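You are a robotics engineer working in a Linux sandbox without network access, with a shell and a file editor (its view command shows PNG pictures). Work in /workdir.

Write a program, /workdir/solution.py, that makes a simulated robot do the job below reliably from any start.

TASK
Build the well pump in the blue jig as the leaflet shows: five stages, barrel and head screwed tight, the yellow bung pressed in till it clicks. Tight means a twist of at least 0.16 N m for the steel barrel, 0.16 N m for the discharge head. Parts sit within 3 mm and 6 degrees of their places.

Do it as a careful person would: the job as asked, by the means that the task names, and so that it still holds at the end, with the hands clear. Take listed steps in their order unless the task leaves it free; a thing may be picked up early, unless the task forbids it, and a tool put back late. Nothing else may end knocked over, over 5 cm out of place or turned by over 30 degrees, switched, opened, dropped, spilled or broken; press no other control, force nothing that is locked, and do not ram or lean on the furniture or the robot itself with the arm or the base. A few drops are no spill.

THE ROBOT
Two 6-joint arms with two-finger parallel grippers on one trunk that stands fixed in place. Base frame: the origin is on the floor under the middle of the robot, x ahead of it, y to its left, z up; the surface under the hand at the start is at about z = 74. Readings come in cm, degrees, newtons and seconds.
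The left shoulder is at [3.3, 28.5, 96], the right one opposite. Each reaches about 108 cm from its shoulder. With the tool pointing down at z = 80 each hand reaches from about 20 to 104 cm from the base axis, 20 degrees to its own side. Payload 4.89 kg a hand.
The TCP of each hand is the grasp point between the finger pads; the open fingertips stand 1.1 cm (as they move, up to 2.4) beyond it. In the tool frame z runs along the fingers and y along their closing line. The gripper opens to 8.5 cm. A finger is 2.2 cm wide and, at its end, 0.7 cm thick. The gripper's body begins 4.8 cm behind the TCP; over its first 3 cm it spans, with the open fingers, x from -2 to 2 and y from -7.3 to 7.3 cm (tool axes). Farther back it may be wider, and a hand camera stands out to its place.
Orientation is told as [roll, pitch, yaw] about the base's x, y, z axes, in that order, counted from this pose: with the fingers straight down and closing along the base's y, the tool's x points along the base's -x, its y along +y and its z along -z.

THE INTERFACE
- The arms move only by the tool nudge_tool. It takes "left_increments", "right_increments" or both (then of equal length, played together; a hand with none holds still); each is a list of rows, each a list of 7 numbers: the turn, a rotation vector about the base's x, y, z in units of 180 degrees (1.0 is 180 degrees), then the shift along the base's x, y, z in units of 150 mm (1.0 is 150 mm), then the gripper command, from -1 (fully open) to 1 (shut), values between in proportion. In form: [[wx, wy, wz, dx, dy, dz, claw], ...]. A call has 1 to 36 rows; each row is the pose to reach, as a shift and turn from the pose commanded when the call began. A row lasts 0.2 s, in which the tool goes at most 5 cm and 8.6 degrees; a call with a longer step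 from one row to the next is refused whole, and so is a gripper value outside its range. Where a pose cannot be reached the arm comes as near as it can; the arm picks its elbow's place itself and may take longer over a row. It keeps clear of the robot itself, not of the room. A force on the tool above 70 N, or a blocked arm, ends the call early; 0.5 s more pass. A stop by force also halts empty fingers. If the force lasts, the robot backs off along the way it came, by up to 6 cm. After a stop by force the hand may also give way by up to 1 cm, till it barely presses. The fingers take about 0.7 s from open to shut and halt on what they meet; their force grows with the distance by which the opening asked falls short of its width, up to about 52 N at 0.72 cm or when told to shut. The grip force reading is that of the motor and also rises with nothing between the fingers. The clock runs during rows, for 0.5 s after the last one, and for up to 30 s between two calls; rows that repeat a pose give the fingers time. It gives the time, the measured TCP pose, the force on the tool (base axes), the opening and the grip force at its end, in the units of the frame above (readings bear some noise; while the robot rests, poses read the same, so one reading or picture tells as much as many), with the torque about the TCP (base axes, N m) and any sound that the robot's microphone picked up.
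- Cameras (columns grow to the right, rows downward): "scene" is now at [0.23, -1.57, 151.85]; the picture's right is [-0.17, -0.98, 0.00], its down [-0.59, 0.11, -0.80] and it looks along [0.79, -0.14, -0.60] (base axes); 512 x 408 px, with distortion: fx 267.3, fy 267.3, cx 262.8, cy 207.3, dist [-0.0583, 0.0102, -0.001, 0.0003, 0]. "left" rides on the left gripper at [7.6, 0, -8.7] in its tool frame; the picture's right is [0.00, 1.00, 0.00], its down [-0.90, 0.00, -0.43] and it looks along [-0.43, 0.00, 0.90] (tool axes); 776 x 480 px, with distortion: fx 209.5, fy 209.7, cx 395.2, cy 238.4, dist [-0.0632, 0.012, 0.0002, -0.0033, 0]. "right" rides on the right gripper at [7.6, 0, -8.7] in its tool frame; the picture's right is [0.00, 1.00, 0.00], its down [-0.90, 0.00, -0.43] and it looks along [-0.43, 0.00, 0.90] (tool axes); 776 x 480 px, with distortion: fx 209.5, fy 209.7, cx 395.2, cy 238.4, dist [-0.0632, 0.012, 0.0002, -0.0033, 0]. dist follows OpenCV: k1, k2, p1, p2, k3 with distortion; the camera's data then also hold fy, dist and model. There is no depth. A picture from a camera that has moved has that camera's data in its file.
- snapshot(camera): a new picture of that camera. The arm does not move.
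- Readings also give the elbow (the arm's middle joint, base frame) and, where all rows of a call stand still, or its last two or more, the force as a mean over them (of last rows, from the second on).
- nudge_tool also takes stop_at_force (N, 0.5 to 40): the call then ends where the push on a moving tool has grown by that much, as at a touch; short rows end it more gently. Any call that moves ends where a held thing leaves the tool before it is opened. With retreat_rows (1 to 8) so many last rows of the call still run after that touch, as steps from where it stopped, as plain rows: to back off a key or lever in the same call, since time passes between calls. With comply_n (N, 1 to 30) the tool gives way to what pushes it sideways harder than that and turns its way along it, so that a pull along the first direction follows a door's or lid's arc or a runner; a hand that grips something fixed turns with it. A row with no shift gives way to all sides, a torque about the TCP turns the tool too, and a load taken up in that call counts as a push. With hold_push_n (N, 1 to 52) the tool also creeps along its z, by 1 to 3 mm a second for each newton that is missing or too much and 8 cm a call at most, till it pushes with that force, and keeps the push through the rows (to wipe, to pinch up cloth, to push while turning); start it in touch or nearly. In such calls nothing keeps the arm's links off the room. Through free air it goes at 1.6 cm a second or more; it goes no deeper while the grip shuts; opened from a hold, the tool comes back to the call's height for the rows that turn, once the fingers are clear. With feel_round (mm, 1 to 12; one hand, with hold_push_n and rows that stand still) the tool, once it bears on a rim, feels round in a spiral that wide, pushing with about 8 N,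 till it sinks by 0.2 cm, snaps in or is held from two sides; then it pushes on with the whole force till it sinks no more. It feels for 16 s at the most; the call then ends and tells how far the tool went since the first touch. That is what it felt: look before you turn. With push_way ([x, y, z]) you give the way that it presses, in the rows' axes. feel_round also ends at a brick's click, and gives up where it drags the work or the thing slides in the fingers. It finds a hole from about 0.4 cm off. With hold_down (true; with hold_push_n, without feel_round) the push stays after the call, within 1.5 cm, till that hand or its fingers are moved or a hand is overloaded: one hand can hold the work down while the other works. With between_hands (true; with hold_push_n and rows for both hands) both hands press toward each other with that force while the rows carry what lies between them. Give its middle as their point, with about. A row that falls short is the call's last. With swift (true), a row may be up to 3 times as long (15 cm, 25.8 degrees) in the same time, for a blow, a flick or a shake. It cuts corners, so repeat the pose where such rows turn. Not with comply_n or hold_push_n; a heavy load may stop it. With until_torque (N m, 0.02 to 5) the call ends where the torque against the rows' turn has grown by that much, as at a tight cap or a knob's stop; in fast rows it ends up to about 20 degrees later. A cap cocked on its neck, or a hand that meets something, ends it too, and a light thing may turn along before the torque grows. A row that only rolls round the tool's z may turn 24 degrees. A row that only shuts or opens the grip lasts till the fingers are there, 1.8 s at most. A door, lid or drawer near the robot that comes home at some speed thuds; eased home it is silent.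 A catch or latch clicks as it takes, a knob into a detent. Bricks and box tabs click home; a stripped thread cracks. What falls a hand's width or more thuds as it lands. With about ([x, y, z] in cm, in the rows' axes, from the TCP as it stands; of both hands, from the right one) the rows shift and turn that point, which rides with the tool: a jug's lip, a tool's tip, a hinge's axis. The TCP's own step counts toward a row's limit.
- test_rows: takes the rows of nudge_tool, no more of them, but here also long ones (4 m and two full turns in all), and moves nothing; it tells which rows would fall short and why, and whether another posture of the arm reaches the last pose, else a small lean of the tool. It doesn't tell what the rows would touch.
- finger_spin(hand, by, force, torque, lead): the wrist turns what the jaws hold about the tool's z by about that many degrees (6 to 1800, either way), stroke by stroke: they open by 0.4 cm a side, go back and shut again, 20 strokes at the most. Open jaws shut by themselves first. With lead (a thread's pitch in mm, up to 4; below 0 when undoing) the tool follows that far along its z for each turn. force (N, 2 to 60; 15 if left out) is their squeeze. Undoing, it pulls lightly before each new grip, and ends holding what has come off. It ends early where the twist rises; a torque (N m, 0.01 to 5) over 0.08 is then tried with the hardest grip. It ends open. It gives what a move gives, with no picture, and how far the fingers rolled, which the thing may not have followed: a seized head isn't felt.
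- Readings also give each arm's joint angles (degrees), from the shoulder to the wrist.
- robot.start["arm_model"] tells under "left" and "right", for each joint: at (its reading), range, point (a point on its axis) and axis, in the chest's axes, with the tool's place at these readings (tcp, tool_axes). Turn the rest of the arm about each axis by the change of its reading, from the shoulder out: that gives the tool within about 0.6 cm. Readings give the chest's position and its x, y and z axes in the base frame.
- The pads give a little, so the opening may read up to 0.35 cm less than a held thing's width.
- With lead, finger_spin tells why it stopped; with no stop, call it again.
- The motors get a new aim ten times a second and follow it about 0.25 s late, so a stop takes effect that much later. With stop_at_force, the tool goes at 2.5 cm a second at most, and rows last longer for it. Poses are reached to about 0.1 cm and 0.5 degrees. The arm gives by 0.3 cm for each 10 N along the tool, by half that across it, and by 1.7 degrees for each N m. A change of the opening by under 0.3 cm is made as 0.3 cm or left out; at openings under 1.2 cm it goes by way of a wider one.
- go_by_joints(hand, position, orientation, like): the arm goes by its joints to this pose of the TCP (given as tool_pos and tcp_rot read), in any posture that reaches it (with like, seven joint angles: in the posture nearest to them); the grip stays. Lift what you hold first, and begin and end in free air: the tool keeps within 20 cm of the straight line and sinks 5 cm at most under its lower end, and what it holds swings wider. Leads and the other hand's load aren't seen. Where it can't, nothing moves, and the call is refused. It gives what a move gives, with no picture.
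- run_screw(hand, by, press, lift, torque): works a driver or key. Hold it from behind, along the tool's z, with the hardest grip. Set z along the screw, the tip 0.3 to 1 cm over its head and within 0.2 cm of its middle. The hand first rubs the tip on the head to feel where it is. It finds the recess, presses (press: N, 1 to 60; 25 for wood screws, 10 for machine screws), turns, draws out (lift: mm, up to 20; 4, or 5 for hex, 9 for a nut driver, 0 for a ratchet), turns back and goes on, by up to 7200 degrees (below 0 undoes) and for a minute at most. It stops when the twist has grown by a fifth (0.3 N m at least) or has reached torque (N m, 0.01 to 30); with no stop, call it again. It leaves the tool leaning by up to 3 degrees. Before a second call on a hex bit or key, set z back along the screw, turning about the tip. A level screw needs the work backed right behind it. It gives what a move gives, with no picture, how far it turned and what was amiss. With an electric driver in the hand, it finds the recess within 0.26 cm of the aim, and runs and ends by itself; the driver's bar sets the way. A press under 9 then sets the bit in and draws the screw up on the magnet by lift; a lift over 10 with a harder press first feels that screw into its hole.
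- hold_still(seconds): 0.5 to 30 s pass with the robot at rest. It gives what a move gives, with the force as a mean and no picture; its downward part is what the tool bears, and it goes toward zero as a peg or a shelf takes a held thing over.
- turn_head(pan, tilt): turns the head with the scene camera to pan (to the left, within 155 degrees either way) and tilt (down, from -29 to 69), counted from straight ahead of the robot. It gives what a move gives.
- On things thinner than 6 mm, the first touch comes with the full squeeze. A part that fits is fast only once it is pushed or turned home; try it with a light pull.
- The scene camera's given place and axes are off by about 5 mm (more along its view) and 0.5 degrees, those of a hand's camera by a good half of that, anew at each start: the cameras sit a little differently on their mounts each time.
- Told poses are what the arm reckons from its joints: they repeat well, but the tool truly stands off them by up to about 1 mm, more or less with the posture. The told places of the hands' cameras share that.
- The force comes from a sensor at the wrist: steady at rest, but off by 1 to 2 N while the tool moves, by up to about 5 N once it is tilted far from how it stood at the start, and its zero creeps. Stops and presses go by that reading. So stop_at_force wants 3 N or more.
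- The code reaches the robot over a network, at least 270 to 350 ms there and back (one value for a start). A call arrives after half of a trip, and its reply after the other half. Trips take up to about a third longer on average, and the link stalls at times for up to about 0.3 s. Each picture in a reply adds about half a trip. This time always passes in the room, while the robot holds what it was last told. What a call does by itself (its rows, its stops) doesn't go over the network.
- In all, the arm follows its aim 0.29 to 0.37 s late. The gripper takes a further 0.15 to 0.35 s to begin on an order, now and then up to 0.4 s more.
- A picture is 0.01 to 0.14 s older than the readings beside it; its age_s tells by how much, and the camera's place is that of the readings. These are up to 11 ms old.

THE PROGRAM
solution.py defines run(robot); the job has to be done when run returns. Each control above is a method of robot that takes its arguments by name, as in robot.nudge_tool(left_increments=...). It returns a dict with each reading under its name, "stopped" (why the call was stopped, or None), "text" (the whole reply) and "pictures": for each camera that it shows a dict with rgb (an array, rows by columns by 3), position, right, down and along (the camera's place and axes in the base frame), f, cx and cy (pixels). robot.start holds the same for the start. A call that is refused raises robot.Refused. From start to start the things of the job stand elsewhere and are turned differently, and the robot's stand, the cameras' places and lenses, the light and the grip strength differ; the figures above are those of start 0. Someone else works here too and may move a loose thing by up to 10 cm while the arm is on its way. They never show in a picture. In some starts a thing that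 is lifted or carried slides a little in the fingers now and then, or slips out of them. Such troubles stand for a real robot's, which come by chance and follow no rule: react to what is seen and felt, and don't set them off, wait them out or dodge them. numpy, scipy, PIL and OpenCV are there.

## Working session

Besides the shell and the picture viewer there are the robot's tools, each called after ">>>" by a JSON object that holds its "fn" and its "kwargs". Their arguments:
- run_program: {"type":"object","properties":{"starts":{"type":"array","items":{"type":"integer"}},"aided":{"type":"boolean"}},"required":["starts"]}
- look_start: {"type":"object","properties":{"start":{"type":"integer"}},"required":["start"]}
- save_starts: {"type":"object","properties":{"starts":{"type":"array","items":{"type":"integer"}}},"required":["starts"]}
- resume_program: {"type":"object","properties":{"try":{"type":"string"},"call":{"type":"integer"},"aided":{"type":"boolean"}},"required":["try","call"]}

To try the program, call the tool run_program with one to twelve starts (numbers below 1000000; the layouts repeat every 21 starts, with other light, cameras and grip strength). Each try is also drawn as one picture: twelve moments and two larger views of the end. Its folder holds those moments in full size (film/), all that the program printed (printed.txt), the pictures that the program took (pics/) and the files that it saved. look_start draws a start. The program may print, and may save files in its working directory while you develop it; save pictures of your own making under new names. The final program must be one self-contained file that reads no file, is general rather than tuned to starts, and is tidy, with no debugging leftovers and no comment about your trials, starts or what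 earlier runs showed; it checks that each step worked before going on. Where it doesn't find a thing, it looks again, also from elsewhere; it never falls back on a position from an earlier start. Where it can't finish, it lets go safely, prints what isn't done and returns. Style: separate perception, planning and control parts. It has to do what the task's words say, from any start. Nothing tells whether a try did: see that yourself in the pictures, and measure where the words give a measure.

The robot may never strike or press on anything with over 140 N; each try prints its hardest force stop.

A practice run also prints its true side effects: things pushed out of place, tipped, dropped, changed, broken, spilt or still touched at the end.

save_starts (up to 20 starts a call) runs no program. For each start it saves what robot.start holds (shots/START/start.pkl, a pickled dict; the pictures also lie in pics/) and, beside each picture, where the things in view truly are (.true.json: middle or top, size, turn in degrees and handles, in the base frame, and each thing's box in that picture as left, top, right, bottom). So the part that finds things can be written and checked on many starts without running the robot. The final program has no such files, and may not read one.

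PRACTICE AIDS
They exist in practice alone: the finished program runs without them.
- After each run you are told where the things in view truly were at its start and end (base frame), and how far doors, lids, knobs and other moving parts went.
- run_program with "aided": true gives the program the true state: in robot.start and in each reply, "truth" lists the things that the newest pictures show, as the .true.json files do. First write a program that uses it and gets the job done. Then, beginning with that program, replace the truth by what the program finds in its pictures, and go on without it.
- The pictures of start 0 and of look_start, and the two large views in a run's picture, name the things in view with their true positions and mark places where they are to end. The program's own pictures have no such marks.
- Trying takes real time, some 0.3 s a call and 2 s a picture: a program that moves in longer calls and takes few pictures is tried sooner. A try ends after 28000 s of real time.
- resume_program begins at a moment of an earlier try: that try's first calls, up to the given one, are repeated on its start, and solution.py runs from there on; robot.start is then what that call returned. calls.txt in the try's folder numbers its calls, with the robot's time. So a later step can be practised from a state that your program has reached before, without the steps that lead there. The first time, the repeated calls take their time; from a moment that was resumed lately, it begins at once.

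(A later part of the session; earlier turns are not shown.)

>>> {"fn": "run_program", "kwargs": {"starts": [42,43,44,45,46,47,48,49,50,51], "aided": true}}

```text
start 42: the program ran to its end; ended at 1131 s after 606 calls; force stops 5, the hardest at 102 N; side effects: wp strainer is still touched; wp head is still touched; picture: runs/020_start42/film.png
truly, at the start (base frame, cm): suction housing middle [81.4, 21.5, 76.6], turned -124.0 degrees; strainer band middle [81.3, -25.9, 75.0], turned 156.0 degrees; pump shaft middle [94.5, 20.0, 81.4], turned -90.0 degrees; stage impeller middle [103.3, 24.1, 74.8], turned 178.0 degrees; stage diffuser middle [71.8, -13.0, 75.0], turned 26.0 degrees; stage impeller middle [87.4, 44.8, 74.8], turned -8.0 degrees; stage diffuser middle [66.6, -34.1, 75.0], turned -56.0 degrees; stage impeller middle [82.4, 33.4, 74.8], turned -172.0 degrees; stage diffuser middle [68.3, -46.2, 75.0], turned -163.0 degrees; stage impeller middle [91.2, -15.6, 74.8], turned 88.0 degrees; stage diffuser middle [68.8, -22.2, 75.0], turned -116.0 degrees; stage impeller middle [104.3, 34.8, 74.8], turned -39.0 degrees; stage diffuser middle [79.0, -36.2, 75.0], turned -157.0 degrees; bronze bush middle [74.6, 11.4, 74.7], turned 11.0 degrees; valve seat middle [74.5, 2.5, 75.0], turned -2.0 degrees; valve poppet middle [72.8, 32.6, 74.9], turned -143.0 degrees
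truly, at the end (base frame, cm): 
e spring high found S tilt 0
mp shaft half found T tilt 124 true 93 err 48.04 TROUBLE 2 193 no way to take the pump shaft
 housing rise found S tilt 0 true 0 err 0.12
low bung half found T tilt 139 TROUBLE 19 260 no way to take the yellow bung
impeller high found T tilt 123 true 0 err 12.05 TROUBLE 3 291 no way to take the impeller
diffuser half found T tilt 74 true 0 err 25.06 TROUBLE 4 342 no way to take the diffuser
 TROUBLE 14 475 no way to take the valve seat
 TROUBLE 17 544 no way to take the steel barrel
ner band rise found T tilt 47 true 0 err 16.66 TROUBLE 1 586 the right arm was stopped in row 4 (right hand): the force on the tool passed its limit at 102 N (the readings are from after the stop); the commanded pose is now the measured one
The right hand stays where it is: the right arm was stopped in row 2 (right hand): the force on the tool passed its limit at 86 N (the readings are from after the stop); the commanded pose is now the measured one.
 TROUBLE 4 587 no way to take the diffuser
The right hand stays where it is: the right arm was stopped in row 2 (right hand): the force on the tool passed its limit at 86 N (the readings are from after the stop); the commanded pose is now the measured one.
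 TROUBLE 3 588 no way to take the impeller
The right hand stays where it is: the right arm was stopped in row 2 (right hand): the force on the tool passed its limit at 96 N (the readings are from after the stop); the commanded pose is now the measured one.
 TROUBLE 2 589 no way to take the pump shaft
The right hand stays where it is: the right arm was stopped in row 2 (right hand): the force on the tool passed its limit at 85 N (the readings are from after the stop); the commanded pose is now the measured one.
 TROUBLE 18 600 the strainer band has slipped out of the fingers
The right hand stays where it is: the strainer band has slipped out of the fingers.
 TROUBLE 15 602 the strainer band has slipped out of the fingers
The right hand stays where it is: the strainer band has slipped out of the fingers.
 TROUBLE 13 604 the strainer band has slipped out of the fingers
The right hand stays where it is: the strainer band has slipped out of the fingers.
The right hand stays where it is: the strainer band has slipped out of the fingers.

start 43: the program ran to its end; ended at 1776 s after 981 calls; force stops 0; side effects: wp shaft on the floor; wp barrel on the floor; picture: runs/020_start43/film.png
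truly, at the start (base frame, cm): suction housing middle [88.2, -9.4, 76.6], turned 162.0 degrees; strainer band middle [77.8, -6.0, 75.0], turned -147.0 degrees; pump shaft middle [94.5, 30.0, 81.4], turned -90.0 degrees; stage impeller middle [72.1, 17.5, 74.8], turned -35.0 degrees; stage diffuser middle [68.1, -4.4, 75.0], turned -135.0 degrees; stage impeller middle [85.3, 22.4, 74.8], turned -179.0 degrees; stage diffuser middle [76.7, -19.2, 75.0], turned -57.0 degrees; stage impeller middle [80.7, 31.0, 74.8], turned -9.0 degrees; stage diffuser middle [85.7, -40.8, 75.0], turned -53.0 degrees; stage impeller middle [95.3, 48.2, 74.8], turned -29.0 degrees; stage diffuser middle [65.3, -18.2, 75.0], turned -158.0 degrees; stage impeller middle [90.1, 37.2, 74.8], turned -159.0 degrees; stage diffuser middle [70.2, -33.2, 75.0], turned 79.0 degrees; bronze bush middle [65.3, 24.4, 74.7], turned 164.0 degrees; valve seat middle [96.7, 19.4, 75.0], turned 52.0 degrees; valve poppet middle [103.9, 38.2, 74.9], turned 111.0 degrees
truly, at the end (base frame, cm): suction housing middle [88.0, -4.7, 76.6], turned 163.0 degrees; strainer band middle [83.2, -3.7, 77.0], turned -111.0 degrees; pump shaft middle [45.9, 9.7, 0.8], turned 33.0 degrees; stage impeller middle [66.2, 34.7, 74.8], turned 9.0 degrees; stage diffuser middle [62.1, -3.3, 75.0], turned -107.0 degrees; stage impeller middle [77.0, 52.0, 74.8], turned 121.0 degrees; stage diffuser middle [75.9, -19.4, 75.0], turned -60.0 degrees; stage impeller middle [65.8, 39.1, 74.8], turned -7.0 degrees; stage diffuser middle [85.7, -40.8, 75.0], turned -53.0 degrees; stage impeller middle [96.6, 49.5, 74.8], turned -26.0 degrees; stage diffuser middle [94.5, -2.8, 75.0], turned -142.0 degrees; stage diffuser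 middle [83.4, -21.4, 75.0], turned -117.0 degrees; bronze bush middle [90.5, 18.5, 74.7], turned 111.0 degrees; valve seat middle [70.8, 7.2, 75.0], turned -138.0 degrees; valve poppet middle [94.0, 24.0, 74.9], turned 99.0 degrees; valve spring middle [69.0, 50.0, 74.8], turned -140.0 degrees
 ERROR 17 165 0, in run
    arm=cell.fetch(step,key); print('flip',t1[0][2],truth('barrel')[0][2]); cell.put_down(arm); continue
                                           ~~^^^
IndexError: list index out of range

low bung low found T tilt 133 TROUBLE 19 199 no way to take the yellow bung
impeller low found S tilt 0 true 0 err 0.06
e spring half found T tilt 27 TROUBLE 16 260 no way to take the valve spring
impeller low found S tilt 0 true 0 err 0.04
rge head half found None
 housing low found T tilt 120 true 0 err 27.74 TROUBLE 0 470 the suction housing could not be taken up
mp shaft low found T tilt 174 true 93 err 86.20 TROUBLE 2 542 no way to take the pump shaft
lve seat high found T tilt 168 true 16 err 23.93 TROUBLE 14 668 no way to take the valve seat
diffuser rise found S tilt 0 true 0 err 0.15
ner band high found T tilt 44 true 90 err 27.67 >[90]
diffuser low found S tilt 0 true 0 err 0.14
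 TROUBLE 2 775 no way to take the pump shaft
l barrel low found T tilt 71 TROUBLE 17 922 the steel barrel could not be taken up
nze bush rise found S tilt 0 true 180 err 0.07
e poppet low found S tilt 0 true 0 err 0.07

start 44: the program ran to its end; ended at 2150 s after 1153 calls; force stops 0; side effects: none; picture: runs/020_start44/film.png
truly, at the start (base frame, cm): suction housing middle [88.6, 15.7, 76.6], turned -175.0 degrees; strainer band middle [75.3, 3.6, 75.0], turned -91.0 degrees; pump shaft middle [94.5, 25.0, 81.4], turned -90.0 degrees; stage impeller middle [77.0, 12.4, 74.8], turned -60.0 degrees; stage diffuser middle [86.7, -26.0, 75.0], turned -155.0 degrees; stage impeller middle [72.5, -3.9, 74.8], turned -180.0 degrees; stage diffuser middle [72.4, -39.7, 75.0], turned -24.0 degrees; stage impeller middle [94.8, 40.2, 74.8], turned 85.0 degrees; stage diffuser middle [77.7, -21.3, 75.0], turned -92.0 degrees; stage impeller middle [72.5, 31.5, 74.8], turned 88.0 degrees; stage diffuser middle [89.8, -34.7, 75.0], turned 97.0 degrees; stage impeller middle [83.9, 48.1, 74.8], turned -74.0 degrees; stage diffuser middle [99.6, -25.6, 75.0], turned -85.0 degrees; bronze bush middle [97.9, 45.7, 74.7], turned -150.0 degrees; valve seat middle [83.9, 30.6, 75.0], turned -94.0 degrees; valve poppet middle [67.9, 21.4, 74.9], turned 80.0 degrees
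truly, at the end (base frame, cm): 
 housing low found T tilt 0 true 8 err 0.41 >[0]
impeller high found T tilt 161 true 173 err 0.16 >[90] >[0]
low bung low found S tilt 0
ner band rise found S tilt 0 true 0 err 0.04
mp shaft half found None true 0 err -1.00
diffuser half found T tilt 180 true 24 err 1.05 TROUBLE 4 434 the diffuser has slipped out of the fingers
The right hand stays where it is: the diffuser has slipped out of the fingers.
 TROUBLE 16 436 the diffuser has slipped out of the fingers
The right hand stays where it is: the diffuser has slipped out of the fingers.
l barrel high found T tilt 90 >[]
e poppet rise found T tilt 4 true 0 err 9.87 TROUBLE 15 706 no way to take the valve poppet
impeller half found T tilt 157 true 156 err 0.48 >[180] >[180]
 TROUBLE 2 935 the pump shaft has slipped out of the fingers
The left hand stays where it is: the pump shaft has slipped out of the fingers.
nze bush low found S tilt 0 true 90 err 20.07
lve seat high found T tilt 164 true 27 err 0.83 TROUBLE 14 994 no way to take the valve seat
diffuser low found S tilt 0 true 180 err 0.03
rge head high found T tilt 151 >[] >[] >[] >[]

start 45: the program ran to its end; ended at 1610 s after 869 calls; force stops 0; side effects: wp shaft on the floor; picture: runs/020_start45/film.png
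truly, at the start (base frame, cm): suction housing middle [78.8, 18.3, 76.6], turned 82.0 degrees; strainer band middle [97.6, -11.5, 75.0], turned 82.0 degrees; pump shaft middle [94.5, 25.0, 81.4], turned -90.0 degrees; stage impeller middle [65.2, -10.2, 74.8], turned -12.0 degrees; stage diffuser middle [84.0, -27.4, 75.0], turned 18.0 degrees; stage impeller middle [68.6, 37.1, 74.8], turned -124.0 degrees; stage diffuser middle [66.6, -37.3, 75.0], turned -45.0 degrees; stage impeller middle [75.8, 28.5, 74.8], turned 4.0 degrees; stage diffuser middle [67.3, 3.5, 75.0], turned 173.0 degrees; stage impeller middle [89.8, 19.8, 74.8], turned -88.0 degrees; stage diffuser middle [87.6, -37.0, 75.0], turned -122.0 degrees; stage impeller middle [78.1, 9.1, 74.8], turned 77.0 degrees; stage diffuser middle [68.0, -24.3, 75.0], turned 0.0 degrees; bronze bush middle [73.7, 2.8, 74.7], turned -105.0 degrees; valve seat middle [96.3, 12.4, 75.0], turned -10.0 degrees; valve poppet middle [88.6, 12.6, 74.9], turned 53.0 degrees
truly, at the end (base frame, cm): suction housing middle [82.1, 9.2, 77.6], turned 82.0 degrees; strainer band middle [88.0, -14.8, 75.0], turned -125.0 degrees; pump shaft middle [32.7, 61.2, 0.8], turned -149.0 degrees; stage impeller middle [77.7, -8.8, 74.8], turned -29.0 degrees; stage diffuser middle [84.0, -27.4, 75.0], turned 18.0 degrees; stage impeller middle [69.8, 35.4, 74.8], turned -140.0 degrees; stage diffuser middle [68.5, -26.5, 75.0], turned 54.0 degrees; stage impeller middle [75.8, 28.5, 74.8], turned 4.0 degrees; stage diffuser middle [67.2, 3.8, 75.0], turned 171.0 degrees; stage impeller middle [89.8, 19.8, 74.8], turned -88.0 degrees; stage diffuser middle [87.6, -37.0, 75.0], turned -122.0 degrees; stage impeller middle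 [78.1, 9.1, 74.8], turned 77.0 degrees; stage diffuser middle [94.1, -16.1, 75.0], turned -154.0 degrees; bronze bush middle [62.0, -5.2, 74.7], turned -171.0 degrees; valve seat middle [87.1, 9.0, 75.1], turned -121.0 degrees; valve poppet middle [89.3, -14.8, 75.2], turned -123.0 degrees
diffuser low found S tilt 0 true 180 err 0.06
impeller rise found S tilt 0 true 180 err 0.14
diffuser rise found S tilt 0 true 180 err 0.11
lve seat low found S tilt 0 true 6 err 0.31
nze bush high found None true 90 err -1.00
impeller low found S tilt 0 true 0 err 0.03
low bung half found S tilt 0
mp shaft low found T tilt 19 true 93 err 7.27 TROUBLE 2 407 no way to take the pump shaft
e spring high found None
ner band rise found T tilt 33 true 0 err 26.79 TROUBLE 1 585 the strainer band could not be taken up
 TROUBLE 2 586 no way to take the pump shaft
rge head high found T tilt 0 >[]
 housing rise found T tilt 119 true 5 err 34.32 TROUBLE 0 779 the suction housing could not be taken up
 TROUBLE 17 833 no way to take the steel barrel
e poppet half found T tilt 165 true 166 err 24.52 TROUBLE 15 868 no way to take the valve poppet

start 46: the program ran to its end; ended at 473 s after 256 calls; force stops 0; side effects: none; picture: runs/020_start46/film.png
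truly, at the start (base frame, cm): suction housing middle [95.9, 4.3, 76.6], turned 89.0 degrees; strainer band middle [66.9, 8.8, 75.0], turned 39.0 degrees; pump shaft middle [94.5, 30.0, 81.4], turned -90.0 degrees; stage impeller middle [81.7, -12.3, 74.8], turned -103.0 degrees; stage diffuser middle [98.2, -39.8, 75.0], turned -161.0 degrees; stage impeller middle [85.1, 47.9, 74.8], turned 12.0 degrees; stage diffuser middle [72.5, -16.8, 75.0], turned -94.0 degrees; stage impeller middle [67.9, 28.5, 74.8], turned 23.0 degrees; stage diffuser middle [65.9, -41.5, 75.0], turned -41.0 degrees; stage impeller middle [81.0, 33.8, 74.8], turned -136.0 degrees; stage diffuser middle [66.8, -7.9, 75.0], turned -115.0 degrees; stage impeller middle [73.7, 44.8, 74.8], turned 144.0 degrees; stage diffuser middle [85.9, -24.8, 75.0], turned -37.0 degrees; bronze bush middle [77.5, 18.8, 74.7], turned -30.0 degrees; valve seat middle [85.0, 21.8, 75.0], turned -31.0 degrees; valve poppet middle [95.0, 15.9, 74.9], turned -32.0 degrees
truly, at the end (base frame, cm): 
 TROUBLE 17 100 the steel barrel has slipped out of the fingers
The right hand stays where it is: the steel barrel has slipped out of the fingers.
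 TROUBLE 13 102 the steel barrel has slipped out of the fingers
The right hand stays where it is: the steel barrel has slipped out of the fingers.
 TROUBLE 2 104 the steel barrel has slipped out of the fingers
The right hand stays where it is: the steel barrel has slipped out of the fingers.
 TROUBLE 14 106 the steel barrel has slipped out of the fingers
The right hand stays where it is: the steel barrel has slipped out of the fingers.
 TROUBLE 16 108 the steel barrel has slipped out of the fingers
The right hand stays where it is: the steel barrel has slipped out of the fingers.
 TROUBLE 17 110 the steel barrel has slipped out of the fingers
The right hand stays where it is: the steel barrel has slipped out of the fingers.
diffuser half found S tilt 0 true 180 err 0.12
diffuser half found S tilt 0 true 94 err 8.81
mp shaft low found T tilt 155 true 0 err 22.78 TROUBLE 2 205 no way to take the pump shaft
rge head low found T tilt 7 TROUBLE 18 242 the discharge head has slipped out of the fingers
The right hand stays where it is: the discharge head has slipped out of the fingers.
 TROUBLE 3 244 the discharge head has slipped out of the fingers
The right hand stays where it is: the discharge head has slipped out of the fingers.
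 TROUBLE 19 246 the discharge head has slipped out of the fingers
The right hand stays where it is: the discharge head has slipped out of the fingers.
 TROUBLE 15 248 the discharge head has slipped out of the fingers
The right hand stays where it is: the discharge head has slipped out of the fingers.
 TROUBLE 0 250 the discharge head has slipped out of the fingers
The right hand stays where it is: the discharge head has slipped out of the fingers.
 TROUBLE 3 252 the discharge head has slipped out of the fingers
The right hand stays where it is: the discharge head has slipped out of the fingers.
 TROUBLE 1 254 the discharge head has slipped out of the fingers
The right hand stays where it is: the discharge head has slipped out of the fingers.
The right hand stays where it is: the discharge head has slipped out of the fingers.

start 47: the program ran to its end; ended at 1560 s after 901 calls; force stops 1, the hardest at 84 N; side effects: wp bung on the floor; picture: runs/020_start47/film.png
truly, at the start (base frame, cm): suction housing middle [96.2, 37.0, 76.6], turned 7.0 degrees; strainer band middle [68.1, -9.2, 75.0], turned 67.0 degrees; pump shaft middle [94.5, 25.0, 81.4], turned -90.0 degrees; stage impeller middle [74.6, -0.3, 74.8], turned -101.0 degrees; stage diffuser middle [96.0, -2.9, 75.0], turned -116.0 degrees; stage impeller middle [104.4, 29.9, 74.8], turned 98.0 degrees; stage diffuser middle [105.2, -25.3, 75.0], turned 137.0 degrees; stage impeller middle [76.2, 10.1, 74.8], turned -27.0 degrees; stage diffuser middle [83.4, -13.2, 75.0], turned -28.0 degrees; stage impeller middle [85.3, 33.5, 74.8], turned 95.0 degrees; stage diffuser middle [66.1, 2.4, 75.0], turned -77.0 degrees; stage impeller middle [66.6, 30.0, 74.8], turned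 21.0 degrees; stage diffuser middle [92.4, -31.3, 75.0], turned 77.0 degrees; bronze bush middle [69.6, 37.4, 74.7], turned -92.0 degrees; valve seat middle [87.6, 17.7, 75.0], turned 105.0 degrees; valve poppet middle [65.4, 44.6, 74.9], turned -160.0 degrees
truly, at the end (base frame, cm): suction housing middle [82.7, 9.8, 76.6], turned -7.0 degrees; strainer band middle [85.3, -9.5, 76.9], turned -24.0 degrees; pump shaft middle [87.3, 11.2, 75.3], turned 165.0 degrees; stage impeller middle [71.0, 0.1, 74.8], turned -113.0 degrees; stage diffuser middle [96.0, -2.9, 75.0], turned -116.0 degrees; stage impeller middle [104.4, 29.9, 74.8], turned 98.0 degrees; stage diffuser middle [105.2, -25.3, 75.0], turned 137.0 degrees; stage impeller middle [76.2, 10.2, 74.8], turned -27.0 degrees; stage diffuser middle [81.5, -12.1, 75.0], turned -19.0 degrees; stage impeller middle [86.9, 6.7, 76.5], turned 41.0 degrees; stage diffuser middle [98.9, 3.4, 75.0], turned -80.0 degrees; stage impeller middle [79.0, 4.1, 75.3], turned -98.0 degrees; stage diffuser middle [92.4, -31.3, 75.0], turned 77.0 degrees; bronze bush middle [98.7, 4.6, 76.6], turned -149.0 degrees; valve seat middle [90.7, 20.3, 75.0], turned 131.0 degrees; valve poppet middle [97.8, 20.9, 75.6], turned -88.0 degrees
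 ERROR 17 165 0, in run
    arm=cell.fetch(step,key); print('flip',t1[0][2],truth('barrel')[0][2]); cell.put_down(arm); continue
                                           ~~^^^
IndexError: list index out of range

low bung rise found T tilt 137 TROUBLE 19 203 no way to take the yellow bung
e spring half found S tilt 0
lve seat rise found S tilt 0 true 180 err 0.02
l barrel rise found T tilt 60 TROUBLE 17 298 no way to take the steel barrel
e poppet half found T tilt 153 true 117 err 32.83 TROUBLE 15 444 the valve poppet could not be taken up
 housing high found T tilt 121 true 0 err 28.63 TROUBLE 0 478 no way to take the suction housing
impeller high found S tilt 0 true 0 err 0.10
rge head low found S tilt 0
ner band low found T tilt 30 true 25 err 27.21 TROUBLE 1 566 no way to take the strainer band
mp shaft low found T tilt 92 true 88 err 19.66 TROUBLE 2 692 no way to take the pump shaft
diffuser half found S tilt 0 true 0 err 0.10
impeller half found T tilt 173 true 20 err 1.63 TROUBLE 3 838 the right arm was stopped in row 2 (right hand): the force on the tool passed its limit at 84 N (the readings are from after the stop); the commanded pose is now the measured one
diffuser low found S tilt 0 true 0 err 0.03
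 TROUBLE 2 868 no way to take the pump shaft
nze bush half found None true 0 err -1.00

start 48: the program ran to its end; ended at 1360 s after 753 calls; force stops 0; side effects: none; picture: runs/020_start48/film.png
truly, at the start (base frame, cm): suction housing middle [90.1, 1.5, 76.6], turned 17.0 degrees; strainer band middle [78.1, -26.9, 75.0], turned 140.0 degrees; pump shaft middle [94.5, 15.0, 81.4], turned -90.0 degrees; stage impeller middle [75.4, 25.5, 74.8], turned 161.0 degrees; stage diffuser middle [67.3, -22.5, 75.0], turned 113.0 degrees; stage impeller middle [85.1, 24.3, 74.8], turned 147.0 degrees; stage diffuser middle [89.9, -29.8, 75.0], turned -41.0 degrees; stage impeller middle [97.7, 33.5, 74.8], turned 164.0 degrees; stage diffuser middle [100.7, -30.4, 75.0], turned -94.0 degrees; stage impeller middle [84.2, 36.3, 74.8], turned 37.0 degrees; stage diffuser middle [71.3, -40.3, 75.0], turned 115.0 degrees; stage impeller middle [70.8, 9.8, 74.8], turned -79.0 degrees; stage diffuser middle [94.9, -47.9, 75.0], turned 120.0 degrees; bronze bush middle [79.9, 1.6, 74.7], turned 48.0 degrees; valve seat middle [95.5, -19.5, 75.0], turned 102.0 degrees; valve poppet middle [78.4, 7.3, 74.9], turned 174.0 degrees
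truly, at the end (base frame, cm): suction housing middle [76.6, -18.9, 76.6], turned -13.0 degrees; strainer band middle [73.4, -8.5, 75.0], turned -96.0 degrees; pump shaft middle [92.3, -2.3, 74.8], turned -85.0 degrees; stage impeller middle [80.2, 12.4, 74.8], turned 133.0 degrees; stage diffuser middle [102.7, -26.1, 75.0], turned 78.0 degrees; stage impeller middle [85.1, 24.3, 74.8], turned 147.0 degrees; stage diffuser middle [98.2, -12.9, 75.0], turned -44.0 degrees; stage impeller middle [97.7, 33.5, 74.8], turned 164.0 degrees; stage diffuser middle [105.0, -33.3, 75.0], turned -138.0 degrees; stage impeller middle [84.2, 36.3, 74.8], turned 37.0 degrees; stage diffuser middle [67.6, -37.5, 75.0], turned -106.0 degrees; stage impeller middle [82.6, -1.4, 74.8], turned -98.0 degrees; stage diffuser middle [94.9, -47.9, 75.0], turned 120.0 degrees; bronze bush middle [80.9, 1.6, 74.7], turned 43.0 degrees; valve poppet middle [74.3, -1.6, 74.9], turned 17.0 degrees; valve spring middle [79.6, -0.4, 75.7], turned -121.0 degrees
 ERROR 17 176 0, in run
    arm=cell.fetch(step,key); print('flip',t1[0][2],truth('barrel')[0][2]); cell.put_down(arm); continue
                                           ~~^^^
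IndexError: list index out of range

e spring high found T tilt 61 true 90 err 34.13 TROUBLE 16 233 no way to take the valve spring
mp shaft high found T tilt 117 true 0 err 36.44 TROUBLE 2 269 no way to take the pump shaft
e poppet half found S tilt 0 true 0 err 0.09
diffuser rise found S tilt 0 true 0 err 0.05
low bung half found T tilt 148 >[]
lve seat high found T tilt 148 true 28 err 0.55 >[180] TROUBLE 14 446 no way to take the valve seat
l barrel high found S tilt 90 >[]
impeller rise found S tilt 0 true 0 err 0.10
nze bush low found S tilt 0 true 0 err 0.07
ner band high found T tilt 88 true 22 err 12.80 TROUBLE 1 587 no way to take the strainer band
diffuser rise found T tilt 163 true 1 err 1.41 >[180]
impeller low found S tilt 0 true 0 err 0.03
rge head rise found T tilt 0 >[]
 TROUBLE 2 719 no way to take the pump shaft
 housing rise found S tilt 0 true 0 err 0.04

start 49: the program ran to its end; ended at 2186 s after 1176 calls; force stops 0; side effects: wp head on the floor; picture: runs/020_start49/film.png
truly, at the start (base frame, cm): suction housing middle [85.1, -12.2, 76.6], turned -7.0 degrees; strainer band middle [76.5, -17.6, 75.0], turned -80.0 degrees; pump shaft middle [94.5, 25.0, 81.4], turned -90.0 degrees; stage impeller middle [80.7, 18.5, 74.8], turned 4.0 degrees; stage diffuser middle [97.0, -4.7, 75.0], turned 111.0 degrees; stage impeller middle [88.7, 36.4, 74.8], turned 4.0 degrees; stage diffuser middle [98.6, -22.7, 75.0], turned 66.0 degrees; stage impeller middle [111.2, 26.7, 74.8], turned 64.0 degrees; stage diffuser middle [73.4, -0.3, 75.0], turned -140.0 degrees; stage impeller middle [72.5, 33.8, 74.8], turned 113.0 degrees; stage diffuser middle [73.4, -36.6, 75.0], turned -98.0 degrees; stage impeller middle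 [81.1, 29.6, 74.8], turned -157.0 degrees; stage diffuser middle [77.8, -27.8, 75.0], turned -176.0 degrees; bronze bush middle [66.2, 41.1, 74.7], turned -179.0 degrees; valve seat middle [66.8, 10.5, 75.0], turned -141.0 degrees; valve poppet middle [93.8, 42.7, 74.9], turned -100.0 degrees
truly, at the end (base frame, cm): suction housing middle [83.0, -10.1, 76.6], turned 13.0 degrees; strainer band middle [83.8, -3.4, 76.8], turned 59.0 degrees; pump shaft middle [73.6, -1.0, 74.8], turned 179.0 degrees; stage impeller middle [80.6, 18.6, 74.8], turned 5.0 degrees; stage diffuser middle [97.0, -4.7, 75.0], turned 111.0 degrees; stage impeller middle [78.7, 7.5, 74.8], turned 125.0 degrees; stage diffuser middle [98.6, -22.7, 75.0], turned 66.0 degrees; stage impeller middle [111.2, 26.7, 74.8], turned 64.0 degrees; stage diffuser middle [69.9, 1.9, 75.0], turned -135.0 degrees; stage impeller middle [75.2, 28.1, 74.8], turned 115.0 degrees; stage diffuser middle [76.7, -8.1, 75.0], turned -96.0 degrees; stage impeller middle [81.1, 29.6, 74.8], turned -157.0 degrees; stage diffuser middle [77.8, -27.8, 75.0], turned -176.0 degrees; valve seat middle [83.9, 20.2, 75.0], turned 82.0 degrees; valve poppet middle [91.7, 31.3, 74.9], turned -95.0 degrees; valve spring middle [75.0, 16.1, 75.7], turned 127.0 degrees
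 ERROR 17 197 0, in run
    arm=cell.fetch(step,key); print('flip',t1[0][2],truth('barrel')[0][2]); cell.put_down(arm); continue
                                           ~~^^^
IndexError: list index out of range

diffuser rise found S tilt 0 true 180 err 0.11
low bung low found S tilt 0
mp shaft rise found T tilt 83 true 0 err 15.72 TROUBLE 2 314 no way to take the pump shaft
rge head low found T tilt 102 true 103 err 75.84 TROUBLE 18 514 the discharge head could not be taken up
impeller low found S tilt 0 true 0 err 0.03
e spring half found T tilt 47 true 90 err 17.72 TROUBLE 16 689 the valve spring could not be taken up
 housing high found S tilt 0 true 0 err 0.04
nze bush half found T tilt 66 true 90 err 23.79 TROUBLE 13 753 no way to take the bronze bush
lve seat half found S tilt 0 true 180 err 0.10
diffuser low found S tilt 0 true 165 err 0.66
impeller rise found S tilt 0 true 0 err 0.03
e poppet low found S tilt 0 true 0 err 0.06
l barrel rise found S tilt 90 >[]
ner band high found T tilt 24 true 173 err 13.67 TROUBLE 1 1175 the strainer band could not be taken up
 TROUBLE 2 1176 no way to take the pump shaft

start 50: the program ran to its end; ended at 1283 s after 705 calls; force stops 0; side effects: wp barrel on the floor; picture: runs/020_start50/film.png
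truly, at the start (base frame, cm): suction housing middle [76.1, 17.6, 76.6], turned 8.0 degrees; strainer band middle [101.6, -36.3, 75.0], turned -179.0 degrees; pump shaft middle [94.5, 30.0, 81.4], turned -90.0 degrees; stage impeller middle [66.4, 16.2, 74.8], turned 42.0 degrees; stage diffuser middle [68.3, -10.5, 75.0], turned -171.0 degrees; stage impeller middle [76.2, 25.4, 74.8], turned 85.0 degrees; stage diffuser middle [94.2, -9.7, 75.0], turned -115.0 degrees; stage impeller middle [65.8, 44.8, 74.8], turned 123.0 degrees; stage diffuser middle [78.9, -30.0, 75.0], turned -99.0 degrees; stage impeller middle [64.8, 24.7, 74.8], turned 73.0 degrees; stage diffuser middle [67.4, -31.1, 75.0], turned 127.0 degrees; stage impeller middle [91.7, 52.1, 74.8], turned 38.0 degrees; stage diffuser middle [92.1, -31.4, 75.0], turned 26.0 degrees; bronze bush middle [89.8, 35.8, 74.7], turned -48.0 degrees; valve seat middle [99.2, 16.1, 75.0], turned 136.0 degrees; valve poppet middle [78.7, 43.9, 74.9], turned 86.0 degrees
truly, at the end (base frame, cm): 
diffuser low found S tilt 0 true 180 err 0.21
impeller low found S tilt 0 true 0 err 0.05
low bung high found None
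rge head half found None
ner band low found S tilt 0 true 180 err 0.06
lve seat low found T tilt 14 true 19 err 0.31 >[0]
nze bush rise found S tilt 0 true 0 err 21.85
e poppet low found S tilt 0 true 0 err 4.86
e spring rise found S tilt 0
diffuser low found S tilt 0 true 0 err 4.08
 TROUBLE 17 545 no way to take the steel barrel
impeller high found T tilt 179 true 0 err 3.46 TROUBLE 3 576 no way to take the impeller
 housing rise found T tilt 1 true 0 err 6.52 >[0]
mp shaft rise found T tilt 90 true 0 err 23.38 >[0]
mp shaft half found T tilt 91 true 0 err 17.30 TROUBLE 2 704 no way to take the pump shaft

start 51: the program ran to its end; ended at 1197 s after 685 calls; force stops 0; side effects: wp shaft on the floor; wp impeller on the floor; picture: runs/020_start51/film.png
truly, at the start (base frame, cm): suction housing middle [96.1, 13.2, 76.6], turned 19.0 degrees; strainer band middle [70.7, 9.7, 75.0], turned 85.0 degrees; pump shaft middle [94.5, 25.0, 81.4], turned -90.0 degrees; stage impeller middle [99.0, -0.1, 74.8], turned -115.0 degrees; stage diffuser middle [68.8, -24.8, 75.0], turned 6.0 degrees; stage impeller middle [78.3, 47.4, 74.8], turned -63.0 degrees; stage diffuser middle [77.1, -24.2, 75.0], turned -102.0 degrees; stage impeller middle [83.5, 12.7, 74.8], turned -63.0 degrees; stage diffuser middle [74.7, -8.9, 75.0], turned -43.0 degrees; stage impeller middle [70.2, 17.1, 74.8], turned -106.0 degrees; stage diffuser middle [88.1, -53.0, 75.0], turned 149.0 degrees; stage impeller middle [86.4, 39.4, 74.8], turned -65.0 degrees; stage diffuser middle [83.9, -36.2, 75.0], turned 152.0 degrees; bronze bush middle [74.9, 28.0, 74.7], turned -134.0 degrees; valve seat middle [97.5, -16.7, 75.0], turned -63.0 degrees; valve poppet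 middle [84.4, 30.9, 74.9], turned -5.0 degrees
truly, at the end (base frame, cm): suction housing middle [84.4, 9.8, 76.6], turned -1.0 degrees; strainer band middle [79.3, 47.5, 75.0], turned -23.0 degrees; pump shaft middle [49.9, 20.1, 0.8], turned 143.0 degrees; stage impeller middle [99.0, -0.1, 74.8], turned -115.0 degrees; stage diffuser middle [72.0, -19.5, 75.0], turned -11.0 degrees; stage impeller middle [78.9, 47.6, 74.8], turned -62.0 degrees; stage diffuser middle [77.2, -24.2, 75.0], turned -102.0 degrees; stage impeller middle [83.1, 17.0, 74.8], turned -81.0 degrees; stage diffuser middle [74.6, -12.0, 75.0], turned -54.0 degrees; stage impeller middle [90.6, 22.6, 0.8], turned 120.0 degrees; stage diffuser middle [88.1, -53.0, 75.0], turned 149.0 degrees; stage impeller middle [86.4, 39.4, 74.8], turned -65.0 degrees; stage diffuser middle [83.9, -36.2, 75.0], turned 152.0 degrees; valve seat middle [97.9, -17.1, 75.0], turned -68.0 degrees; valve poppet middle [84.4, 30.9, 74.9], turned -5.0 degrees; steel barrel middle [74.4, -46.9, 77.0], turned 127.0 degrees
 ERROR 17 165 0, in run
    arm=cell.fetch(step,key); print('flip',t1[0][2],truth('barrel')[0][2]); cell.put_down(arm); continue
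                                           ~~^^^
IndexError: list index out of range

e spring high found T tilt 78 TROUBLE 16 201 no way to take the valve spring
ner band rise found S tilt 0 true 9 err 0.41
 housing half found None true 19 err -1.00
low bung rise found S tilt 0
mp shaft rise found T tilt 104 true 0 err 10.52 >[0]
l barrel high found T tilt 90 >[]
impeller high found S tilt 0 true 0 err 0.08
nze bush low found S tilt 0 true 0 err 0.07
 TROUBLE 18 495 the discharge head has slipped out of the fingers
The right hand stays where it is: the discharge head has slipped out of the fingers.
 TROUBLE 15 497 the discharge head has slipped out of the fingers
The right hand stays where it is: the discharge head has slipped out of the fingers.
lve seat low found S tilt 0 true 0 err 0.09
 TROUBLE 3 592 the impeller could not be taken up
diffuser low found S tilt 0 true 0 err 0.08
mp shaft half found T tilt 116 true 93 err 107.49 TROUBLE 2 653 no way to take the pump shaft
diffuser rise found S tilt 0 true 0 err 0.04
```

```bash
cd /workdir; grep -h -E "INJECTED|SEARCH" runs/020_start4[2-5]/log.txt | cut -c1-230 | head -120
```

```text
INJECTED valve spring [84.36 -0.67 92.57] tilt 0
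SEARCH 157 valve spring 1s [('valve spring', array([81.58, 11.92, 74.85]), 0, -151, 0.85, False)] []
INJECTED pump shaft [84.61 -1.32 81.25] tilt 0
SEARCH 193 pump shaft 2s [('pump shaft', array([117.69,  -3.13,  87.9 ]), 124, -81, np.float64(0.76), True)] [([71.5, -1.5, 74.8], 23.0, 93, 73.1)]
INJECTED suction housing [82.55  4.17 77.4 ] tilt 0
SEARCH 228 suction housing 0s [('suction housing', array([83.98,  5.28, 76.6 ]), 0, 31, 0.93, False)] [([84.0, 5.4, 76.6], -94.0, 0, 74.0)]
INJECTED yellow bung [83.88 -9.48 95.14] tilt 0
SEARCH 260 yellow bung 2s [('yellow bung', array([105.39,  10.05,  75.41]), 139, 48, np.float64(0.59), True)] []
INJECTED impeller [82.78 -0.91 91.23] tilt 0
SEARCH 291 impeller 1s [('impeller', array([103.58, -14.65,  75.87]), 123, -35, np.float64(0.7), True)] [([91.6, -15.4, 74.8], 89.0, 0, 74.0)]
INJECTED diffuser [ 83.53 -10.28  91.19] tilt 0
SEARCH 323 diffuser 2s [('diffuser', array([56.88,  5.52, 82.87]), 74, -48, np.float64(0.81), True)] [([71.8, -13.0, 75.0], 26.0, 0, 74.0)]
SEARCH 342 diffuser 1s [('diffuser', array([65.72,  0.05, 75.06]), 178, -117, np.float64(0.89), True)] [([71.8, -13.0, 75.0], 26.0, 0, 74.0)]
SEARCH 401 valve seat 1s [('valve seat', array([76.96,  4.04, 75.  ]), 0, 0, np.float64(0.57), True)] [([65.9, 0.0, 75.0], 24.0, 0, 74.0)]
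SEARCH 475 valve seat 1s [('valve seat', array([91.06,  4.73, 75.34]), 155, -53, np.float64(0.89), True)] [([65.9, 0.0, 75.0], 24.0, 0, 74.0)]
SEARCH 533 steel barrel 2s [] []
SEARCH 544 steel barrel 2s [('steel barrel', array([108.29, -21.59,  77.01]), 90, 156, np.float64(0.89), True)] []
INJECTED strainer band [ 81.7  -14.1   81.24] tilt 0
SEARCH 574 strainer band 2s [('strainer band', array([ 73.72, -11.18,  76.86]), 47, 95, np.float64(0.7), True)] [([81.1, -26.0, 75.0], 156.0, 0, 74.0)]
INJECTED yellow bung [82.8  -4.49 82.42] tilt 0
SEARCH 199 yellow bung 1s [('yellow bung', array([103.63,  -3.31,  75.4 ]), 133, 14, np.float64(0.75), True)] []
INJECTED impeller [81.2  13.82 78.16] tilt 0
SEARCH 228 impeller 0s [('impeller', array([77.65, 15.24, 74.8 ]), 0, 28, 0.95, False)] [([77.6, 15.2, 74.8], -41.0, 0, 74.0)]
INJECTED valve spring [83.98  9.3  92.57] tilt 0
SEARCH 260 valve spring 1s [('valve spring', array([106.04,  -1.17,  77.83]), 27, -90, np.float64(0.62), True)] []
INJECTED impeller [84.2  14.8  80.55] tilt 0
SEARCH 288 impeller 0s [('impeller', array([79.9 , 14.96, 74.8 ]), 0, -23, 0.95, False)] [([79.9, 15.0, 74.8], -52.0, 0, 74.0)]
INJECTED discharge head [83.5  10.54 92.91] tilt 0
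SEARCH 320 discharge head 0s [] []
INJECTED suction housing [82.88 -4.54 77.05] tilt 0
SEARCH 352 suction housing 2s [('suction housing', array([53.46, -6.15, 85.07]), 120, 175, np.float64(0.84), True)] [([79.8, -8.1, 76.6], -173.0, 0, 74.0)]
SEARCH 372 suction housing 1s [('suction housing', array([54.88, -0.43, 77.25]), 159, 84, np.float64(0.79), True)] [([79.8, -8.1, 76.6], -173.0, 0, 74.0)]
SEARCH 391 suction housing 1s [('suction housing', array([56.56, -3.7 , 76.79]), 175, 42, np.float64(0.78), True)] [([79.8, -8.1, 76.6], -173.0, 0, 74.0)]
SEARCH 410 suction housing 1s [('suction housing', array([55.41,  0.3 , 77.15]), 163, 101, np.float64(0.79), True)] [([79.8, -8.1, 76.6], -173.0, 0, 74.0)]
SEARCH 430 suction housing 2s [('suction housing', array([55.21, -7.1 , 77.28]), 157, -95, np.float64(0.78), True)] [([79.8, -8.1, 76.6], -173.0, 0, 74.0)]
SEARCH 450 suction housing 2s [('suction housing', array([55.2 ,  0.01, 77.27]), 158, 86, np.float64(0.79), True)] [([79.8, -8.1, 76.6], -173.0, 0, 74.0)]
SEARCH 470 suction housing 2s [('suction housing', array([55.24, -7.08, 77.29]), 157, -92, np.float64(0.78), True)] [([79.8, -8.1, 76.6], -173.0, 0, 74.0)]
INJECTED pump shaft [81.8  14.12 78.18] tilt 0
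SEARCH 501 pump shaft 2s [('pump shaft', array([60.52, -7.44, 84.  ]), 174, 39, np.float64(0.69), True)] [([45.9, 9.7, 0.8], 33.0, 93, -0.9)]
SEARCH 522 pump shaft 1s [('pump shaft', array([52.12, -3.23, 88.5 ]), 173, -62, np.float64(0.56), True)] [([45.9, 9.7, 0.8], 33.0, 93, -0.9)]
SEARCH 542 pump shaft 1s [('pump shaft', array([58.52, -1.63, 76.81]), 111, -10, np.float64(0.48), True)] [([45.9, 9.7, 0.8], 33.0, 93, -0.9)]
INJECTED valve seat [83.48 10.33 91.19] tilt 0
SEARCH 573 valve seat 2s [('valve seat', array([ 79.64, -10.54,  75.2 ]), 168, -112, np.float64(0.84), True)] [([82.6, 13.2, 75.7], 34.0, 16, 73.7)]
SEARCH 593 valve seat 2s [('valve seat', array([ 56.29, -37.07,  82.29]), 115, -155, np.float64(0.88), True)] [([82.6, 13.2, 75.7], 34.0, 16, 73.7)]
SEARCH 613 valve seat 0s [] [([82.6, 13.2, 75.7], 34.0, 16, 73.7)]
SEARCH 668 valve seat 2s [('valve seat', array([114.3 ,  24.52,  76.49]), 119, -57, np.float64(0.79), True)] [([82.6, 13.2, 75.7], 34.0, 16, 73.7)]
INJECTED diffuser [82.82 -4.49 91.24] tilt 0
SEARCH 699 diffuser 0s [('diffuser', array([85.5 , -5.21, 74.97]), 0, -72, 0.7, False)] [([85.4, -5.1, 75.0], -132.0, 0, 74.0)]
INJECTED strainer band [84.08 -0.87 81.21] tilt 0
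SEARCH 730 strainer band 2s [('diffuser', array([93.62, -5.6 , 74.97]), 0, -159, 0.2, False), ('strainer band', array([82.57, 12.72, 76.79]), 44, 78, np.float64(0.8), True)] [([78.9, -14.7, 76.9], 68.0, 90, 73.4)]
INJECTED diffuser [ 81.79 -12.17  80.67] tilt 0
SEARCH 775 diffuser 0s [('diffuser', array([ 83.51, -21.49,  74.97]), 0, 107, 0.8, False)] [([83.4, -21.4, 75.0], -117.0, 0, 74.0)]
INJECTED steel barrel [82.8  -4.53 79.31] tilt 0
SEARCH 804 steel barrel 3s [('steel barrel', array([61.36,  9.84, 87.83]), 71, 56, np.float64(0.82), True)] []
SEARCH 825 steel barrel 2s [('steel barrel', array([ 53.94, -15.94,  79.68]), 59, 146, np.float64(0.91), True)] []
SEARCH 845 steel barrel 2s [('steel barrel', array([51.1 ,  5.8 , 79.89]), 56, -174, np.float64(0.85), True)] []
SEARCH 865 steel barrel 2s [('steel barrel', array([52.21,  4.85, 77.63]), 84, -18, np.float64(0.81), True)] []
SEARCH 884 steel barrel 2s [('steel barrel', array([52.5 ,  4.73, 77.45]), 86, -21, np.float64(0.81), True)] []
SEARCH 903 steel barrel 2s [('steel barrel', array([52.58,  5.16, 77.52]), 85, -25, np.float64(0.81), True)] []
SEARCH 922 steel barrel 2s [('steel barrel', array([52.57,  5.3 , 77.52]), 85, -26, np.float64(0.8), True)] []
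INJECTED bronze bush [81.8  14.1  88.57] tilt 0
SEARCH 953 bronze bush 0s [('bronze bush', array([90.54, 18.55, 74.7 ]), 0, -160, 0.62, False)] [([90.5, 18.5, 74.7], 111.0, 180, 74.0)]
INJECTED valve poppet [88.19 18.63 82.96] tilt 0
SEARCH 980 valve poppet 0s [('valve poppet', array([94.05, 24.01, 74.95]), 0, -173, 0.96, False)] [([94.0, 24.0, 74.9], 99.0, 0, 74.0)]
INJECTED suction housing [81.27  8.72 77.08] tilt 0
SEARCH 189 suction housing 1s [('suction housing', array([79.26, 11.4 , 76.6 ]), 0, 0, np.float64(0.75), True)] [([79.3, 11.5, 77.0], -158.0, 8, 73.9)]
INJECTED impeller [84.22  4.99 91.24] tilt 0
SEARCH 236 impeller 1s [('impeller', array([77.19, 10.48, 75.01]), 161, -157, np.float64(0.95), True)] [([77.3, 10.5, 74.9], 32.0, 173, 73.8)]
SEARCH 255 impeller 1s [('impeller', array([75.68, 12.28, 74.93]), 170, -152, np.float64(0.93), True)] [([75.7, 12.4, 74.8], 27.0, 180, 74.0)]
SEARCH 281 impeller 1s [('impeller', array([72.22, 40.11, 76.22]), 88, -36, np.float64(0.8), True)] [([72.2, 40.1, 76.1], 53.0, 90, 73.0)]
INJECTED yellow bung [ 77.96 -15.39  79.5 ] tilt 0
SEARCH 325 yellow bung 0s [('yellow bung', array([ 73.52, -23.42,  75.  ]), 0, -146, 0.96, False)] []
INJECTED strainer band [82.24  9.22 81.2 ] tilt 0
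SEARCH 355 strainer band 0s [('strainer band', array([81.36,  9.39, 75.  ]), 0, -79, 0.92, False)] [([81.4, 9.4, 75.0], -105.0, 0, 74.0)]
INJECTED pump shaft [84.43  3.72 81.26] tilt 0
SEARCH 391 pump shaft 1s [] [([84.5, 4.9, 82.0], -128.0, 0, 75.0)]
INJECTED diffuser [83.75 -5.44 91.16] tilt 0
SEARCH 423 diffuser 1s [('diffuser', array([ 80.51, -18.71,  74.98]), 180, -90, np.float64(0.84), True)] [([80.5, -18.5, 76.0], 131.0, 24, 73.9)]
INJECTED steel barrel [83.58 -5.64 92.92] tilt 0
SEARCH 470 steel barrel 2s [('steel barrel', array([ 80.5 , -23.92,  77.02]), 90, 141, np.float64(0.76), True)] []
SEARCH 488 steel barrel 2s [('steel barrel', array([ 78.35, -21.05,  77.  ]), 90, 140, np.float64(0.85), True)] []
SEARCH 506 steel barrel 2s [('steel barrel', array([ 78.5, -21.3,  77. ]), 90, 140, np.float64(0.87), True)] []
SEARCH 524 steel barrel 2s [('steel barrel', array([ 78.47, -21.24,  77.  ]), 90, 140, np.float64(0.87), True)] []
SEARCH 542 steel barrel 3s [('steel barrel', array([ 78.55, -21.27,  76.98]), 90, -40, np.float64(0.86), True)] []
INJECTED valve poppet [82.2   9.24 88.93] tilt 0
SEARCH 591 valve poppet 1s [('valve poppet', array([73.89, 14.99, 75.31]), 4, 1, np.float64(0.73), True)] [([81.8, 9.1, 74.9], 74.0, 0, 74.0)]
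SEARCH 610 valve poppet 1s [] [([81.8, 9.1, 74.9], 74.0, 0, 74.0)]
SEARCH 666 valve poppet 1s [('valve poppet', array([ 59.34, -31.8 ,  75.58]), 142, 139, np.float64(0.65), True)] [([81.8, 9.1, 74.9], 74.0, 0, 74.0)]
SEARCH 687 valve poppet 1s [('valve poppet', array([ 81.74, -45.81,  75.63]), 133, -53, np.float64(0.45), True)] [([81.8, 9.1, 74.9], 74.0, 0, 74.0)]
SEARCH 706 valve poppet 2s [('valve poppet', array([106.45, -68.25,  80.47]), 132, -33, np.float64(0.76), True)] [([81.8, 9.1, 74.9], 74.0, 0, 74.0)]
INJECTED impeller [83.58  4.66 91.17] tilt 0
SEARCH 738 impeller 1s [('impeller', array([75.28, 10.29, 75.05]), 157, -103, np.float64(0.94), True)] [([74.8, 10.3, 75.0], -52.0, 156, 73.3)]
SEARCH 764 impeller 1s [('impeller', array([73.81, 37.84, 75.06]), 156, -75, np.float64(0.96), True)] [([73.8, 37.9, 74.8], 43.0, 180, 74.0)]
SEARCH 790 impeller 0s [('impeller', array([73.74, 38.49, 74.8 ]), 0, 109, 0.3, False)] [([73.7, 38.6, 74.8], 68.0, 180, 74.0)]
SEARCH 846 pump shaft 2s [('pump shaft', array([ 58.89, -26.77,  85.87]), 122, -155, np.float64(0.76), True)] [([77.1, 1.6, 75.5], -52.0, 99, 73.0)]
SEARCH 866 pump shaft 1s [('pump shaft', array([ 72.49, -21.87,  80.84]), 34, -142, np.float64(0.42), True)] [([77.1, 1.6, 75.5], -52.0, 99, 73.0)]
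SEARCH 886 pump shaft 2s [('pump shaft', array([53.48, -9.41, 87.68]), 126, -157, np.float64(0.76), True)] [([77.1, 1.6, 75.5], -52.0, 99, 73.0)]
SEARCH 906 pump shaft 1s [('pump shaft', array([76.01,  0.89, 76.92]), 93, -151, np.float64(0.67), True)] [([77.1, 1.6, 75.5], -52.0, 99, 73.0)]
SEARCH 926 pump shaft 1s [('pump shaft', array([78.67,  2.21, 74.96]), 91, -153, np.float64(0.5), True)] [([77.1, 1.6, 75.5], -52.0, 99, 73.0)]
INJECTED bronze bush [82.21  9.27 84.47] tilt 0
SEARCH 964 bronze bush 0s [('bronze bush', array([99.62, 14.38, 74.7 ]), 0, -9, 0.25, False)] [([79.9, 10.7, 74.7], -41.0, 90, 73.7)]
INJECTED valve seat [83.8   5.37 91.16] tilt 0
SEARCH 994 valve seat 1s [('valve seat', array([85.1 , 10.44, 75.29]), 164, 63, np.float64(0.91), True)] [([85.2, 10.3, 76.1], -111.0, 27, 73.5)]
INJECTED diffuser [82.14 -9.24 79.21] tilt 0
SEARCH 1023 diffuser 0s [('diffuser', array([ 82.9 , -11.02,  74.97]), 0, 83, 0.6, False)] [([82.9, -11.0, 75.0], -171.0, 180, 74.0)]
INJECTED discharge head [83.57 -5.65 92.84] tilt 0
SEARCH 1052 discharge head 1s [('discharge head', array([ 91.32, -11.9 ,  77.01]), 151, -46, np.float64(0.86), True)] []
SEARCH 1078 discharge head 1s [('discharge head', array([ 94.82, -14.82,  76.87]), 106, 40, np.float64(0.88), True)] []
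SEARCH 1102 discharge head 1s [('discharge head', array([ 94.52, -15.28,  76.86]), 107, 55, np.float64(0.87), True)] []
SEARCH 1126 discharge head 2s [('discharge head', array([ 94.25, -15.03,  76.37]), 174, -123, np.float64(0.87), True)] []
SEARCH 1152 discharge head 1s [('discharge head', array([ 93.26, -13.23,  76.73]), 163, 15, np.float64(0.84), True)] []
INJECTED diffuser [ 79.56 -19.67  83.82] tilt 0
SEARCH 155 diffuser 0s [('diffuser', array([ 73.89, -22.84,  74.98]), 0, -12, 0.68, False)] [([73.9, -22.9, 75.0], 105.0, 180, 74.0)]
INJECTED impeller [81.58 -9.02 91.26] tilt 0
SEARCH 185 impeller 0s [('impeller', array([78.15, -8.57, 74.8 ]), 0, -82, 0.3, False)] [([78.1, -8.7, 74.8], -28.0, 180, 74.0)]
INJECTED diffuser [82.26 -9.29 91.17] tilt 0
SEARCH 214 diffuser 0s [('diffuser', array([ 94.2 , -16.08,  74.98]), 0, 144, 0.58, False)] [([94.1, -16.1, 75.0], -154.0, 180, 74.0)]
INJECTED valve seat [84.32  9.84 87.19] tilt 20
SEARCH 245 valve seat 0s [('valve seat', array([86.15,  9.27, 75.  ]), 0, -134, 0.91, False)] [([86.1, 9.3, 75.3], -113.0, 6, 73.9)]
INJECTED bronze bush [84.03 -4.95 91.26] tilt 0
```

```bash
cd /workdir; for s in 42 43 44 45 46 47 48 49 50 51; do echo == $s; grep -c "grip/move n[0-9]* part" runs/020_start$s/log.txt; grep -n -E "left the tool" runs/020_start$s/log.txt | cut -c1-200 | head -5; done; grep -h "HELD" runs/020*/log.txt | cut -c1-200 | sort | uniq -c | sort -rn | head -40
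```

```text
== 42
12
== 43
19
== 44
29
372:   # 434 stopped in row 21 (right hand): the held thing left the tool; the commanded pose is now the measured one
867:   # 935 stopped in row 5 (left hand): the held thing left the tool; the commanded pose is now the measured one
== 45
16
== 46
7
72:   # 100 stopped in row 5 (right hand): the held thing left the tool; the commanded pose is now the measured one
412:   # 242 stopped in row 4 (right hand): the held thing left the tool; the commanded pose is now the measured one
442:   # 243 stopped in row 3 (right hand): the held thing left the tool; the commanded pose is now the measured one
== 47
18
== 48
23
== 49
20
583:   # 657 stopped in row 1 (left hand): the held thing left the tool; the commanded pose is now the measured one
== 50
19
353:   # 417 heard: thud | stopped in row 5 (left hand): the held thing left the tool; the commanded pose is now the measured one
== 51
20
450:   # 495 stopped in row 4 (right hand): the held thing left the tool; the commanded pose is now the measured one
      1 HELD slid steel barrel [0.15 0.05 0.03] 0.9 []
      1 HELD slid steel barrel [0.12 0.06 0.09] 0.8 []
      1 HELD slid steel barrel [0.12 0.05 0.13] 0.8 []
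      1 HELD slid steel barrel [0.11 0.03 0.06] 0.8 []
      1 HELD slid steel barrel [0.1  0.08 0.05] 0.6 []
      1 HELD slid steel barrel [0.09 0.07 0.12] 0.7 []
      1 HELD slid steel barrel [0.08 0.07 0.12] 0.7 []
      1 HELD slid steel barrel [0.07 0.08 0.06] 0.6 []
      1 HELD slid steel barrel [0.07 0.08 0.06] 0.5 []
      1 HELD slid steel barrel [0.07 0.05 0.08] 0.5 []
      1 HELD slid steel barrel [0.06 0.06 0.07] 0.5 []
      1 HELD slid steel barrel [0.06 0.04 0.09] 0.4 []
      1 HELD slid steel barrel [0.05 0.16 0.08] 0.6 []
      1 HELD slid steel barrel [0.05 0.06 0.12] 0.5 []
      1 HELD slid steel barrel [0.04 0.07 0.07] 0.5 []
      1 HELD slid steel barrel [0.03 0.08 0.07] 0.5 []
      1 HELD slid steel barrel [0.02 0.05 0.1 ] 0.3 []
      1 HELD slid discharge head [ 0.01 -0.1   0.24] 0.4 []
```

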